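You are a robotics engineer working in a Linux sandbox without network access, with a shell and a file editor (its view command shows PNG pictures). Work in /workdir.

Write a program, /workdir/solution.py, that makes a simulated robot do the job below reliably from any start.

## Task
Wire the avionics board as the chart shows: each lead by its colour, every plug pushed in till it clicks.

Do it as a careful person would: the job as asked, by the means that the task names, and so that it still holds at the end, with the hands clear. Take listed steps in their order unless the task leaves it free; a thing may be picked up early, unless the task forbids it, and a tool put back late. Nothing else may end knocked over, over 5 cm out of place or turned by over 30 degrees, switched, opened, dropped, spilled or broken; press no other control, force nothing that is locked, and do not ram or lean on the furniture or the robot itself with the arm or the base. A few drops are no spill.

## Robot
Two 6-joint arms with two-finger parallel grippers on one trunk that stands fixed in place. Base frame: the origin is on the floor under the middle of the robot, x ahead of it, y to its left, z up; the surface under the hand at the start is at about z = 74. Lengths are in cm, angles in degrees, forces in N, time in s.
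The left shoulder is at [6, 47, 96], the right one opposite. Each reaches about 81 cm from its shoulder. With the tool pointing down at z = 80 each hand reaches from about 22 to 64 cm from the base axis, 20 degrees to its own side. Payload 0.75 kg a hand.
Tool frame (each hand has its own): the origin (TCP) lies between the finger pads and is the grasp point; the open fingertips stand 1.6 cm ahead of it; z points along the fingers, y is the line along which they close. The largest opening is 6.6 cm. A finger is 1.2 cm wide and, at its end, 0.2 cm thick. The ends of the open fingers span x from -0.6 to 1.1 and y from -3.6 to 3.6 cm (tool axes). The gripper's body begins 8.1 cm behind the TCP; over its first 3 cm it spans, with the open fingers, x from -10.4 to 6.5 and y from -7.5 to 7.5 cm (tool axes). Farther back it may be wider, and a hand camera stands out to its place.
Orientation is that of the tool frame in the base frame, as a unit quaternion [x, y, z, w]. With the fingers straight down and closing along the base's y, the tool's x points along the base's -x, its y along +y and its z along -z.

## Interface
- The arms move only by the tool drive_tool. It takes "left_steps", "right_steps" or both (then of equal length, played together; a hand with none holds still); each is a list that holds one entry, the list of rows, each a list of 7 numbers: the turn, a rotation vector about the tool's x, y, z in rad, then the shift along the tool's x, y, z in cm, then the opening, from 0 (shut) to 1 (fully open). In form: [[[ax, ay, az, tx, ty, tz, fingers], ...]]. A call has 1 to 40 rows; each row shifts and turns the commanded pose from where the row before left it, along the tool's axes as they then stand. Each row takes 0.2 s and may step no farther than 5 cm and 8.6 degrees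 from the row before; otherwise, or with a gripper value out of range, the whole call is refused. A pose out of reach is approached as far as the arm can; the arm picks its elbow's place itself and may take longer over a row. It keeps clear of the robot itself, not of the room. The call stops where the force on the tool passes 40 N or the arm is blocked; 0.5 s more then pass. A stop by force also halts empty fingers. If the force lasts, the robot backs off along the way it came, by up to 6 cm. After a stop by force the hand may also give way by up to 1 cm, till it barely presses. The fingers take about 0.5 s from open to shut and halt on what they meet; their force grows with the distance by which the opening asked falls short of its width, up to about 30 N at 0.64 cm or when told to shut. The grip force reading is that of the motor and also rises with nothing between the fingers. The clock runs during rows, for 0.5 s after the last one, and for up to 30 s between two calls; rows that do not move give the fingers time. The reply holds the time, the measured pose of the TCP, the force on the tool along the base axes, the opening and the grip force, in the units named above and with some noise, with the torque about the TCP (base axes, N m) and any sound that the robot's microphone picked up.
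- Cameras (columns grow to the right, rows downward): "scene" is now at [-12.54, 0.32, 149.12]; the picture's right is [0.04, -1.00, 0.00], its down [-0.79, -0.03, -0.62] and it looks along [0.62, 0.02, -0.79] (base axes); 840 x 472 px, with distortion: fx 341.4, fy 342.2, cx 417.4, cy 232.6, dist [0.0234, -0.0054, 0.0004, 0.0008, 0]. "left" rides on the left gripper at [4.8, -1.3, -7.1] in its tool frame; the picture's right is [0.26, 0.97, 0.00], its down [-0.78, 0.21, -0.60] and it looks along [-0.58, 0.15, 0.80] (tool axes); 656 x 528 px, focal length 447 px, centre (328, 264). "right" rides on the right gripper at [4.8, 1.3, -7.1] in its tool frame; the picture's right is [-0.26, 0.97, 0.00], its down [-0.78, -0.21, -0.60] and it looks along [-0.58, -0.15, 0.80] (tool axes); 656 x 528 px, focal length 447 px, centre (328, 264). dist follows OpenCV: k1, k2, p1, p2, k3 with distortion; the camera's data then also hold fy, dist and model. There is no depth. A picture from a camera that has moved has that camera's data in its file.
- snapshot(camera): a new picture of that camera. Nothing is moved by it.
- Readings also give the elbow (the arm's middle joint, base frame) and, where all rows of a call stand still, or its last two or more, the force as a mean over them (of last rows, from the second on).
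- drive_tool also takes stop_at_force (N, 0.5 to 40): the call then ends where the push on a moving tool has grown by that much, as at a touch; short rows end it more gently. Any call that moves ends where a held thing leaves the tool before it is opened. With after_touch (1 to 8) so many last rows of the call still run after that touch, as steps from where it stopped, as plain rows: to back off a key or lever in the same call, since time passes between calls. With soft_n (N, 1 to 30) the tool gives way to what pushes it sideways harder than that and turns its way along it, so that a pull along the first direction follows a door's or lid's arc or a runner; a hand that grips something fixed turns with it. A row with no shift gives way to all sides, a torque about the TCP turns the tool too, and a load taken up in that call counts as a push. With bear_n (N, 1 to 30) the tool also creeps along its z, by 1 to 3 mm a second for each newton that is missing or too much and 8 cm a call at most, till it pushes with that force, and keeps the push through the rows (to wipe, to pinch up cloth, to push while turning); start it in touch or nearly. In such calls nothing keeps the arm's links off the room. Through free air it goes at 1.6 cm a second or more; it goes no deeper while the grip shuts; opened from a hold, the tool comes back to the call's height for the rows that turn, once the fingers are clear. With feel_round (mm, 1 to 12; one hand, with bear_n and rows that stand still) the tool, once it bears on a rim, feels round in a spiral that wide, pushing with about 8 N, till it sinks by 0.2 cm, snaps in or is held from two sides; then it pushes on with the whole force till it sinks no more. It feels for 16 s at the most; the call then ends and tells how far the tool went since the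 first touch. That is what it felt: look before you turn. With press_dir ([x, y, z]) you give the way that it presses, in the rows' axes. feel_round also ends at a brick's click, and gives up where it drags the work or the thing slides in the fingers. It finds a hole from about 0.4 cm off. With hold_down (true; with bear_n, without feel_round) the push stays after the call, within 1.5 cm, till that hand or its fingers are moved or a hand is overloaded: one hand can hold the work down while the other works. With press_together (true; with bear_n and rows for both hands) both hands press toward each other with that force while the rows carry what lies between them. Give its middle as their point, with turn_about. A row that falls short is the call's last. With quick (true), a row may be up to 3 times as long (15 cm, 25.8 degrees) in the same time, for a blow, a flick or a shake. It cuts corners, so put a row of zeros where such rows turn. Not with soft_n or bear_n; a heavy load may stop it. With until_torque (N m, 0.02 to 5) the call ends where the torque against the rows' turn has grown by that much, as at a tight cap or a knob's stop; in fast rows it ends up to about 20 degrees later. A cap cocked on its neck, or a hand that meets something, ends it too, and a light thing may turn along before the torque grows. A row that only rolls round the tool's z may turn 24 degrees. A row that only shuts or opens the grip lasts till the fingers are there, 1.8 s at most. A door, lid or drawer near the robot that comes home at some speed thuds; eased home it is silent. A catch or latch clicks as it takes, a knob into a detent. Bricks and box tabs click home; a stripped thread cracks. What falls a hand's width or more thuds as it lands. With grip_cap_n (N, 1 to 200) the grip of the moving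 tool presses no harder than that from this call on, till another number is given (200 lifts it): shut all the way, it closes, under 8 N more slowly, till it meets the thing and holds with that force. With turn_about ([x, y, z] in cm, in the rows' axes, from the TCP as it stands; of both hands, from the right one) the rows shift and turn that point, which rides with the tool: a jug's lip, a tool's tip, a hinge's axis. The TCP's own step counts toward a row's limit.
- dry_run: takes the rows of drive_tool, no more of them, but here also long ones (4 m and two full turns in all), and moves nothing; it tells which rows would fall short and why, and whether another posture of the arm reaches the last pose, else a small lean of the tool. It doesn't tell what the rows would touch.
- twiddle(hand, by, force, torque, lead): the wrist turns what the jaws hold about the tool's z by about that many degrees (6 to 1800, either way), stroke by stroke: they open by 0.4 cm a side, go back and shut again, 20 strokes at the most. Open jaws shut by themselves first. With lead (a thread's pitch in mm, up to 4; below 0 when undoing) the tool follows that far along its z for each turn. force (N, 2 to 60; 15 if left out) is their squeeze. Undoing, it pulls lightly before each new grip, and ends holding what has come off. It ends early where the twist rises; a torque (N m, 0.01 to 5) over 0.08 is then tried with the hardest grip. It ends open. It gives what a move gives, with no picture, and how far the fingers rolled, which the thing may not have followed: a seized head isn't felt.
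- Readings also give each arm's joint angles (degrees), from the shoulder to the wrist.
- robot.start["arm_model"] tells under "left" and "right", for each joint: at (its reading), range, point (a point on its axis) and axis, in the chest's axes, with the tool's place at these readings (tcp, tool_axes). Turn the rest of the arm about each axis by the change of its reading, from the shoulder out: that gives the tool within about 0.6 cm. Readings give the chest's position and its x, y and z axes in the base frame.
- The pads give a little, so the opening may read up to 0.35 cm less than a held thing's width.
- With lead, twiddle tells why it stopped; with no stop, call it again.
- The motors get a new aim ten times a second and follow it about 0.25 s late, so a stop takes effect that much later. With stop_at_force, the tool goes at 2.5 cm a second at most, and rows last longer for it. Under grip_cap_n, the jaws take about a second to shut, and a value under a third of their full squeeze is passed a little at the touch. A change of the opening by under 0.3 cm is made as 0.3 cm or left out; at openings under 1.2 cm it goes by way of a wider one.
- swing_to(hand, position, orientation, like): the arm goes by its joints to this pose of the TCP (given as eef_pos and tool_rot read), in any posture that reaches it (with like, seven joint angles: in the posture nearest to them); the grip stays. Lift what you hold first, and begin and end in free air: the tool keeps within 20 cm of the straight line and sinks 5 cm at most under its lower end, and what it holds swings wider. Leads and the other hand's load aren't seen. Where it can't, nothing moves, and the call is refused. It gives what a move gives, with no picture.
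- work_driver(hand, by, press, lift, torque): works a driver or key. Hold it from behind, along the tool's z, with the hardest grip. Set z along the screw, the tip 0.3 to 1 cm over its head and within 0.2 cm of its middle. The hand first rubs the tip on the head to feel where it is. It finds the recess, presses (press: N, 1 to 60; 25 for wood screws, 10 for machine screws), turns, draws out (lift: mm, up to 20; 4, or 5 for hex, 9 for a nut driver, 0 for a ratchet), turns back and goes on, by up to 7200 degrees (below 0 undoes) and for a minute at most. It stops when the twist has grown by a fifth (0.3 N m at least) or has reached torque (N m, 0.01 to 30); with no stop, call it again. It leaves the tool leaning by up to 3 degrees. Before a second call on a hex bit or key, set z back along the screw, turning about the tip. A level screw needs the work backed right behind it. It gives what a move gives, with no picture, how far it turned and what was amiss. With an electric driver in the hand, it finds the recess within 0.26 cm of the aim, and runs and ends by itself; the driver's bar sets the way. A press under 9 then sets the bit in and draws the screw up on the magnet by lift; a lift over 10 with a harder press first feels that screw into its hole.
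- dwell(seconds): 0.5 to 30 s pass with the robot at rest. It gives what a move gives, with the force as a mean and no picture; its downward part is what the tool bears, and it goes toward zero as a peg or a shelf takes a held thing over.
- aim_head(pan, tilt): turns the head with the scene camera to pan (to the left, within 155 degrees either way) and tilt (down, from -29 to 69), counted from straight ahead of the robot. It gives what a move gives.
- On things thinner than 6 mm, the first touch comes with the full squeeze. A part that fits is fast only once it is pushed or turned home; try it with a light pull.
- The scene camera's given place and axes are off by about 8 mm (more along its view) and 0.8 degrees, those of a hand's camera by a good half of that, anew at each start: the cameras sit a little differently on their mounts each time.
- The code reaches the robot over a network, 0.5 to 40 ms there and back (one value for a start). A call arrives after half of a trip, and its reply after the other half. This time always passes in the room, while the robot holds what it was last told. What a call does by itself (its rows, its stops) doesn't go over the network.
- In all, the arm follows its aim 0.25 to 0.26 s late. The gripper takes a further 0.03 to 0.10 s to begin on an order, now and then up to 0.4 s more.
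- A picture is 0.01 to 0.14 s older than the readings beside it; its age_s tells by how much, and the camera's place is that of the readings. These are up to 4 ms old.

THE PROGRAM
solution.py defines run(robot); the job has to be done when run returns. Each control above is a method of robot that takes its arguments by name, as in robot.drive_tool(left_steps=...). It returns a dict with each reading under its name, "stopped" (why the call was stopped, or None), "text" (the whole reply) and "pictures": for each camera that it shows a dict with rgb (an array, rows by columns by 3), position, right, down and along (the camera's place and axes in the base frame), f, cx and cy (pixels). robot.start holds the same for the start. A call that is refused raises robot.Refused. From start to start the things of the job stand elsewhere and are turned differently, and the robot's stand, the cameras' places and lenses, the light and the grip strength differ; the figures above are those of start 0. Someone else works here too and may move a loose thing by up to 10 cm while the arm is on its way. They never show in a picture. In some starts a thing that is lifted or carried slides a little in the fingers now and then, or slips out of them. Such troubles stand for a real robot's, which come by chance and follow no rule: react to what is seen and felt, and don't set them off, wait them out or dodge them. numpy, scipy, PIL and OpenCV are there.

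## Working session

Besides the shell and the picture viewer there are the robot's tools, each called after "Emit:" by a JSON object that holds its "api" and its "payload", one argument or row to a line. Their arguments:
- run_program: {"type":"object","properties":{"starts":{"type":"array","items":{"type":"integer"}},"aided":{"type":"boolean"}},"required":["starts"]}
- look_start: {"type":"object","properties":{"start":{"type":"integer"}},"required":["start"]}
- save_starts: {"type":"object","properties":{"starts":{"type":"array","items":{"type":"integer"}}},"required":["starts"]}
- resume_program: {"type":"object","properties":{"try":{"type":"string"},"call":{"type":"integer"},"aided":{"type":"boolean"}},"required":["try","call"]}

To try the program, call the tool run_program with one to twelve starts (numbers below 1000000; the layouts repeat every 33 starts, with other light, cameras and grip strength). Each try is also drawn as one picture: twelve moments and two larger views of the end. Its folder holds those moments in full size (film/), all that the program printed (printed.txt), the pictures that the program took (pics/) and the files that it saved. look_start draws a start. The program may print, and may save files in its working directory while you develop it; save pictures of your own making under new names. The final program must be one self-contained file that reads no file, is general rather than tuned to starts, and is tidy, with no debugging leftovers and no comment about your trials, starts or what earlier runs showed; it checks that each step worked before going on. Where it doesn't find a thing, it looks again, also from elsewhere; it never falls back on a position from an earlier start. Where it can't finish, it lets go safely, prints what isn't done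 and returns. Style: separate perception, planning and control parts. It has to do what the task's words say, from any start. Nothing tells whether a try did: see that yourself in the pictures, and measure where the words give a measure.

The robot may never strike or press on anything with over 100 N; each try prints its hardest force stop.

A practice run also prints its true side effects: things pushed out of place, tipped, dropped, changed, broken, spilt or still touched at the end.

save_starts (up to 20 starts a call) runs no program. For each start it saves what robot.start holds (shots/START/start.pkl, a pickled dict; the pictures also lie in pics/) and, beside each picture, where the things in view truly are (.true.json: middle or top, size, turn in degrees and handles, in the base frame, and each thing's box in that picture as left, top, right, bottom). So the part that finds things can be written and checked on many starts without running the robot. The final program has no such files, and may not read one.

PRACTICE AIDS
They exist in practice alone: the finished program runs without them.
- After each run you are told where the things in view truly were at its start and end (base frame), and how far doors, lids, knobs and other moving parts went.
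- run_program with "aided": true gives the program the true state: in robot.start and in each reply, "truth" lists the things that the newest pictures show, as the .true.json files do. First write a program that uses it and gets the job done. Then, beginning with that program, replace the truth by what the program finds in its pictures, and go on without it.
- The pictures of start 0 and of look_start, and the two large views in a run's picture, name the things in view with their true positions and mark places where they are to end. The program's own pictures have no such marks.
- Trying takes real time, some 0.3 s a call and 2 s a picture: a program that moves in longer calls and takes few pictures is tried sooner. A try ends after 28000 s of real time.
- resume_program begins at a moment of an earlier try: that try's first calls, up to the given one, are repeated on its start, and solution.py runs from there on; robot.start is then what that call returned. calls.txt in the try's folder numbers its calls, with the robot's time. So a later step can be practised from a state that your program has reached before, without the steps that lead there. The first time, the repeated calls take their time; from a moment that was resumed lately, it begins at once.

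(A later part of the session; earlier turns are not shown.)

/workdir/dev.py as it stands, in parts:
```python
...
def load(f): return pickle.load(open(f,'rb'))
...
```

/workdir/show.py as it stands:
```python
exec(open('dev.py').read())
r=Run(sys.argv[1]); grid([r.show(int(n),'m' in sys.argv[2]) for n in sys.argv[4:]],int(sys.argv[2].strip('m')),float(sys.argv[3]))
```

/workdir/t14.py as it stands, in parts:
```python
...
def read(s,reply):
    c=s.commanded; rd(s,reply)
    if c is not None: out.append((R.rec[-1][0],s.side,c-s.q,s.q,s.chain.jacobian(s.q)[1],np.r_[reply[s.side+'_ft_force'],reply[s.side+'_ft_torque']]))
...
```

```bash
cd /workdir; cat > t16.py <<'E'
exec(open('dev.py').read())
for d in sorted(glob.glob('runs/012*')):
    for side,cmd,rep,q,qc,J,F,T,ja in load(d+'/lab.pkl'):
        tau=(J*np.array([.01]*3+[1]*3)[:,None]).T@np.r_[F,T]
        print(d[-2:],side[0],'d',cmd[:3,3]-rep[:3,3],'p',rep[:3,3],'F',F,'lag',np.degrees(qc-q),'tau',tau)
    print(np.degrees(q))
E
python t16.py
```

```text
t0 l d [-0.04  0.05 -1.  ] p [32.11 -3.9  76.09] F [-4.7, 8.7, 9.4] lag [ 0.03  1.18 -0.16 -0.62 -0.64  0.46] tau [ 0.05 -3.13  0.79  0.09  1.76 -0.04]
t0 l d [-0.14  0.4  -1.99] p [32.21 -4.25 76.08] F [-10.3, 19.2, 23.6] lag [-0.09  2.01  0.12 -0.48 -1.14  1.08] tau [ 0.21 -8.78  0.63 -0.13  3.66 -0.12]
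t0 l d [-0.08  0.64 -3.04] p [32.15 -4.49 76.13] F [-0.3, 0.4, 0.4] lag [-0.25  3.19 -0.03 -0.8  -1.63  1.7 ] tau [ 0.09 -0.21 -0.04  0.01 -0.02  0.01]
t0 r d [-0.08 -0.17 -1.03] p [31.92 -3.8  75.76] F [-6.9, -13.3, 17.6] lag [ -0.07   1.42  -0.25  13.51  -0.39 -13.69] tau [-0.44 -5.64  1.41 -0.04  0.66 -0.02]
t0 r d [-0.36 -0.23 -2.03] p [32.2  -3.74 75.76] F [-0.6, -0.5, 0.2] lag [  0.05   2.8   -0.56  74.72  -0.07 -75.17] tau [ 0.14 -0.04  0.16 -0.03  0.02 -0.03]
[ 58.63  35.51 109.73  24.39   0.87 -26.2 ]
11 l d [-0.06  0.11 -0.98] p [32.13 -3.9  75.71] F [-3.7, 8.3, 8.8] lag [ 0.02  1.11 -0.09 -0.48 -0.56  0.67] tau [-0.35 -2.93  0.73 -0.02  1.7  -0.04]
11 l d [-0.14  0.3  -1.96] p [32.21 -4.09 75.69] F [-9.4, 18.7, 23.5] lag [-0.1   2.11 -0.18 -0.24 -1.1   1.3 ] tau [-0.11 -8.81  0.47 -0.24  3.55 -0.11]
11 l d [-0.22  0.45 -2.98] p [32.29 -4.24 75.71] F [0.5, -0.4, 0.4] lag [-0.25  3.19 -0.42  0.18 -1.73  1.41] tau [-0.21 -0.21 -0.17 -0.1   0.08 -0.02]
11 r d [-0.17  0.09 -0.91] p [32.13 -4.29 75.54] F [-7.2, -12.4, 17.5] lag [  0.18   1.42  -0.35  15.32  -0.7  -15.49] tau [-0.1  -5.44  1.46 -0.06  0.86 -0.05]
11 r d [-0.15 -0.13 -1.91] p [32.11 -4.07 75.54] F [0.3, 0.6, 0.5] lag [  0.03   2.82  -0.42  68.05  -1.13 -68.05] tau [ 0.05 -0.33 -0.35 -0.02 -0.09 -0.02]
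[ 58.36  35.55 109.67  23.45   2.05 -24.97]
25 l d [ 0.01  0.01 -0.98] p [32.42 -4.   76.  ] F [-2.8, 2.1, 8.6] lag [-0.02  1.3  -0.5  -0.34 -0.42  0.45] tau [ 0.8  -4.08 -1.35 -0.27  0.53 -0.05]
25 l d [ 0.01  0.04 -1.99] p [32.42 -4.03 76.01] F [-8.3, 13.7, 20.1] lag [-0.13  2.51 -0.85 -0.46 -1.15  1.24] tau [ 0.61 -8.06 -0.41 -0.26  2.56 -0.08]
25 l d [-0.11 -0.13 -2.99] p [32.54 -3.86 76.01] F [-7.1, 10.6, 15.7] lag [-0.25  3.56 -1.   -0.41 -2.72  2.09] tau [ 0.85 -6.3  -0.32 -0.13  1.92 -0.07]
25 r d [ 0.02 -0.07 -1.02] p [32.26 -3.87 75.47] F [-4.9, -8.7, 11.6] lag [ -0.08   1.54  -0.32  11.03  -0.9  -11.1 ] tau [-0.11 -3.59  1.09 -0.06  0.62 -0.05]
25 r d [-0.15 -0.21 -2.04] p [32.43 -3.73 75.49] F [0.4, 0.7, 0.7] lag [  0.     2.94  -0.58  57.52  -1.03 -57.4 ] tau [ 0.   -0.6  -0.61 -0.03 -0.29 -0.03]
[ 58.33  36.08 108.9   21.5    1.72 -23.32]
t5 l d [-0.02  0.02 -0.99] p [31.84 -4.12 75.49] F [-2.5, 7.1, 8.5] lag [-0.02  1.2  -0.26 -0.45 -0.7   0.39] tau [-0.65 -3.11  0.25 -0.11  1.44  0.02]
t5 l d [-0.09  0.17 -1.96] p [31.91 -4.27 75.46] F [-9.7, 18.5, 23.8] lag [-0.19  2.2  -0.43 -0.04 -1.33  0.86] tau [ 0.11 -8.94  0.39 -0.19  3.52 -0.08]
t5 l d [-0.15  0.39 -2.97] p [31.97 -4.49 75.47] F [-0.1, -2.0, 2.3] lag [-0.31  3.19 -0.37 -0.12 -2.06  1.44] tau [ 0.49 -1.56 -1.19 -0.17 -0.25  0.  ]
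t5 r d [-0.16  0.04 -0.95] p [32.58 -4.32 75.14] F [-7.4, -14.6, 20.0] lag [  0.17   1.45  -0.4   27.38  -0.55 -27.41] tau [-0.72 -6.33  1.55  0.01  0.73  0.02]
t5 r d [-0.2   0.02 -1.94] p [32.62 -4.3  75.13] F [-8.8, -14.0, 20.2] lag [  0.11   2.99  -0.67 -37.15  -2.03  36.96] tau [ 0.03 -6.43  1.54  0.03  0.84  0.03]
t5 r d [-0.43 -0.29 -2.93] p [32.85 -3.99 75.12] F [-5.5, -11.9, 18.0] lag [  0.07   4.18  -0.77 -28.81  -2.09  28.81] tau [-0.82 -6.13  0.62 -0.    0.31 -0.  ]
[ 58.01  36.71 109.21  17.09  -0.03 -18.69]
```

```bash
cd /workdir && python show.py 011 2m 1.0 16 17 && grep -n "c3[0-9]" runs/011_start17/printed.txt | cut -c1-300; cat fake.py
```

```text
11:   41 c31 [(array([54.2 , 42.45, 74.58]), 0.93), (array([27.38, 38.33, 74.59]), 0.76), (array([29.25, 38.31, 74.57]), 0.72), (array([55.31, 42.68, 74.58]), 0.7), (array([53.13, 42.13, 74.65]), 0.59)]
12:   45 c33 pic 17 orange mark 0.93 at [27.32 38.45 74.44] moved [-0.06  0.12 -0.15] tilt 89  err [-0.53  0.11 -0.16] 90
13:   46 c35 pic 18 orange mark 0.93 at [27.44 38.37 74.37] moved [ 0.12 -0.08 -0.07] tilt 89  err [-0.41  0.03 -0.23] 90
# kinematic stand-in for the robot: catches plain programming errors before a real run
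exec(open('dev.py').read())
d=load('shots/17/start.pkl')
class Fake:
    start=d
    class Refused(Exception): pass
    def __init__(s): s.r={k:v for k,v in d.items() if k!='pictures'}; s.r['stopped']=None; s.r['text']=''; s.ch={h:Chain(d['arm_model'][h],pose(None,[0,0,96])) for h in SIDES}
    def snapshot(s,camera): return {'pictures':d['pictures']}
    def aim_head(s,**k): return s.r
    def dwell(s,**k): return s.r
    def drive_tool(s,**k):
        for h in SIDES:
            if h+'_steps' in k:
                T=read_tool(s.r,h); q=np.radians(s.r[h+'_joint angles']); m=s.ch[h].moving; assert len(k[h+'_steps'][0])<=40
                for w in k[h+'_steps'][0]: T=nudged(T,np.r_[w[3:6],w[:3]]); q[m]=s.ch[h].solve(T,q[m])
                s.r[h+'_eef_pos']=T[:3,3]; s.r[h+'_tool_rot']=Rotation.from_matrix(T[:3,:3]).as_quat(); s.r[h+'_joint angles']=np.degrees(q); s.r[h+'_finger_gap']=w[6]*6.6 or 1.05
        s.r['t']+=.5+.2*len(k.get('left_steps',k.get('right_steps'))[0]); s.r['heard']='snap'
        return dict(s.r)
Calibration.observe=lambda *a:9
colour_gains=lambda *a:np.ones(3)
find_plug=lambda p,l,e:Sighting(e.pose,e.covariance,1)
lying_plugs=lambda p,l,z:[Sighting(pose(frame_along([-1,0,0],[0,-1,0]),(27,38,74.6)),None,1)]
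exec(open('dbg.py').read()); exec(open(sys.argv[1]).read()); t=time.time(); run(Fake()); print('cpu',time.time()-t)
```

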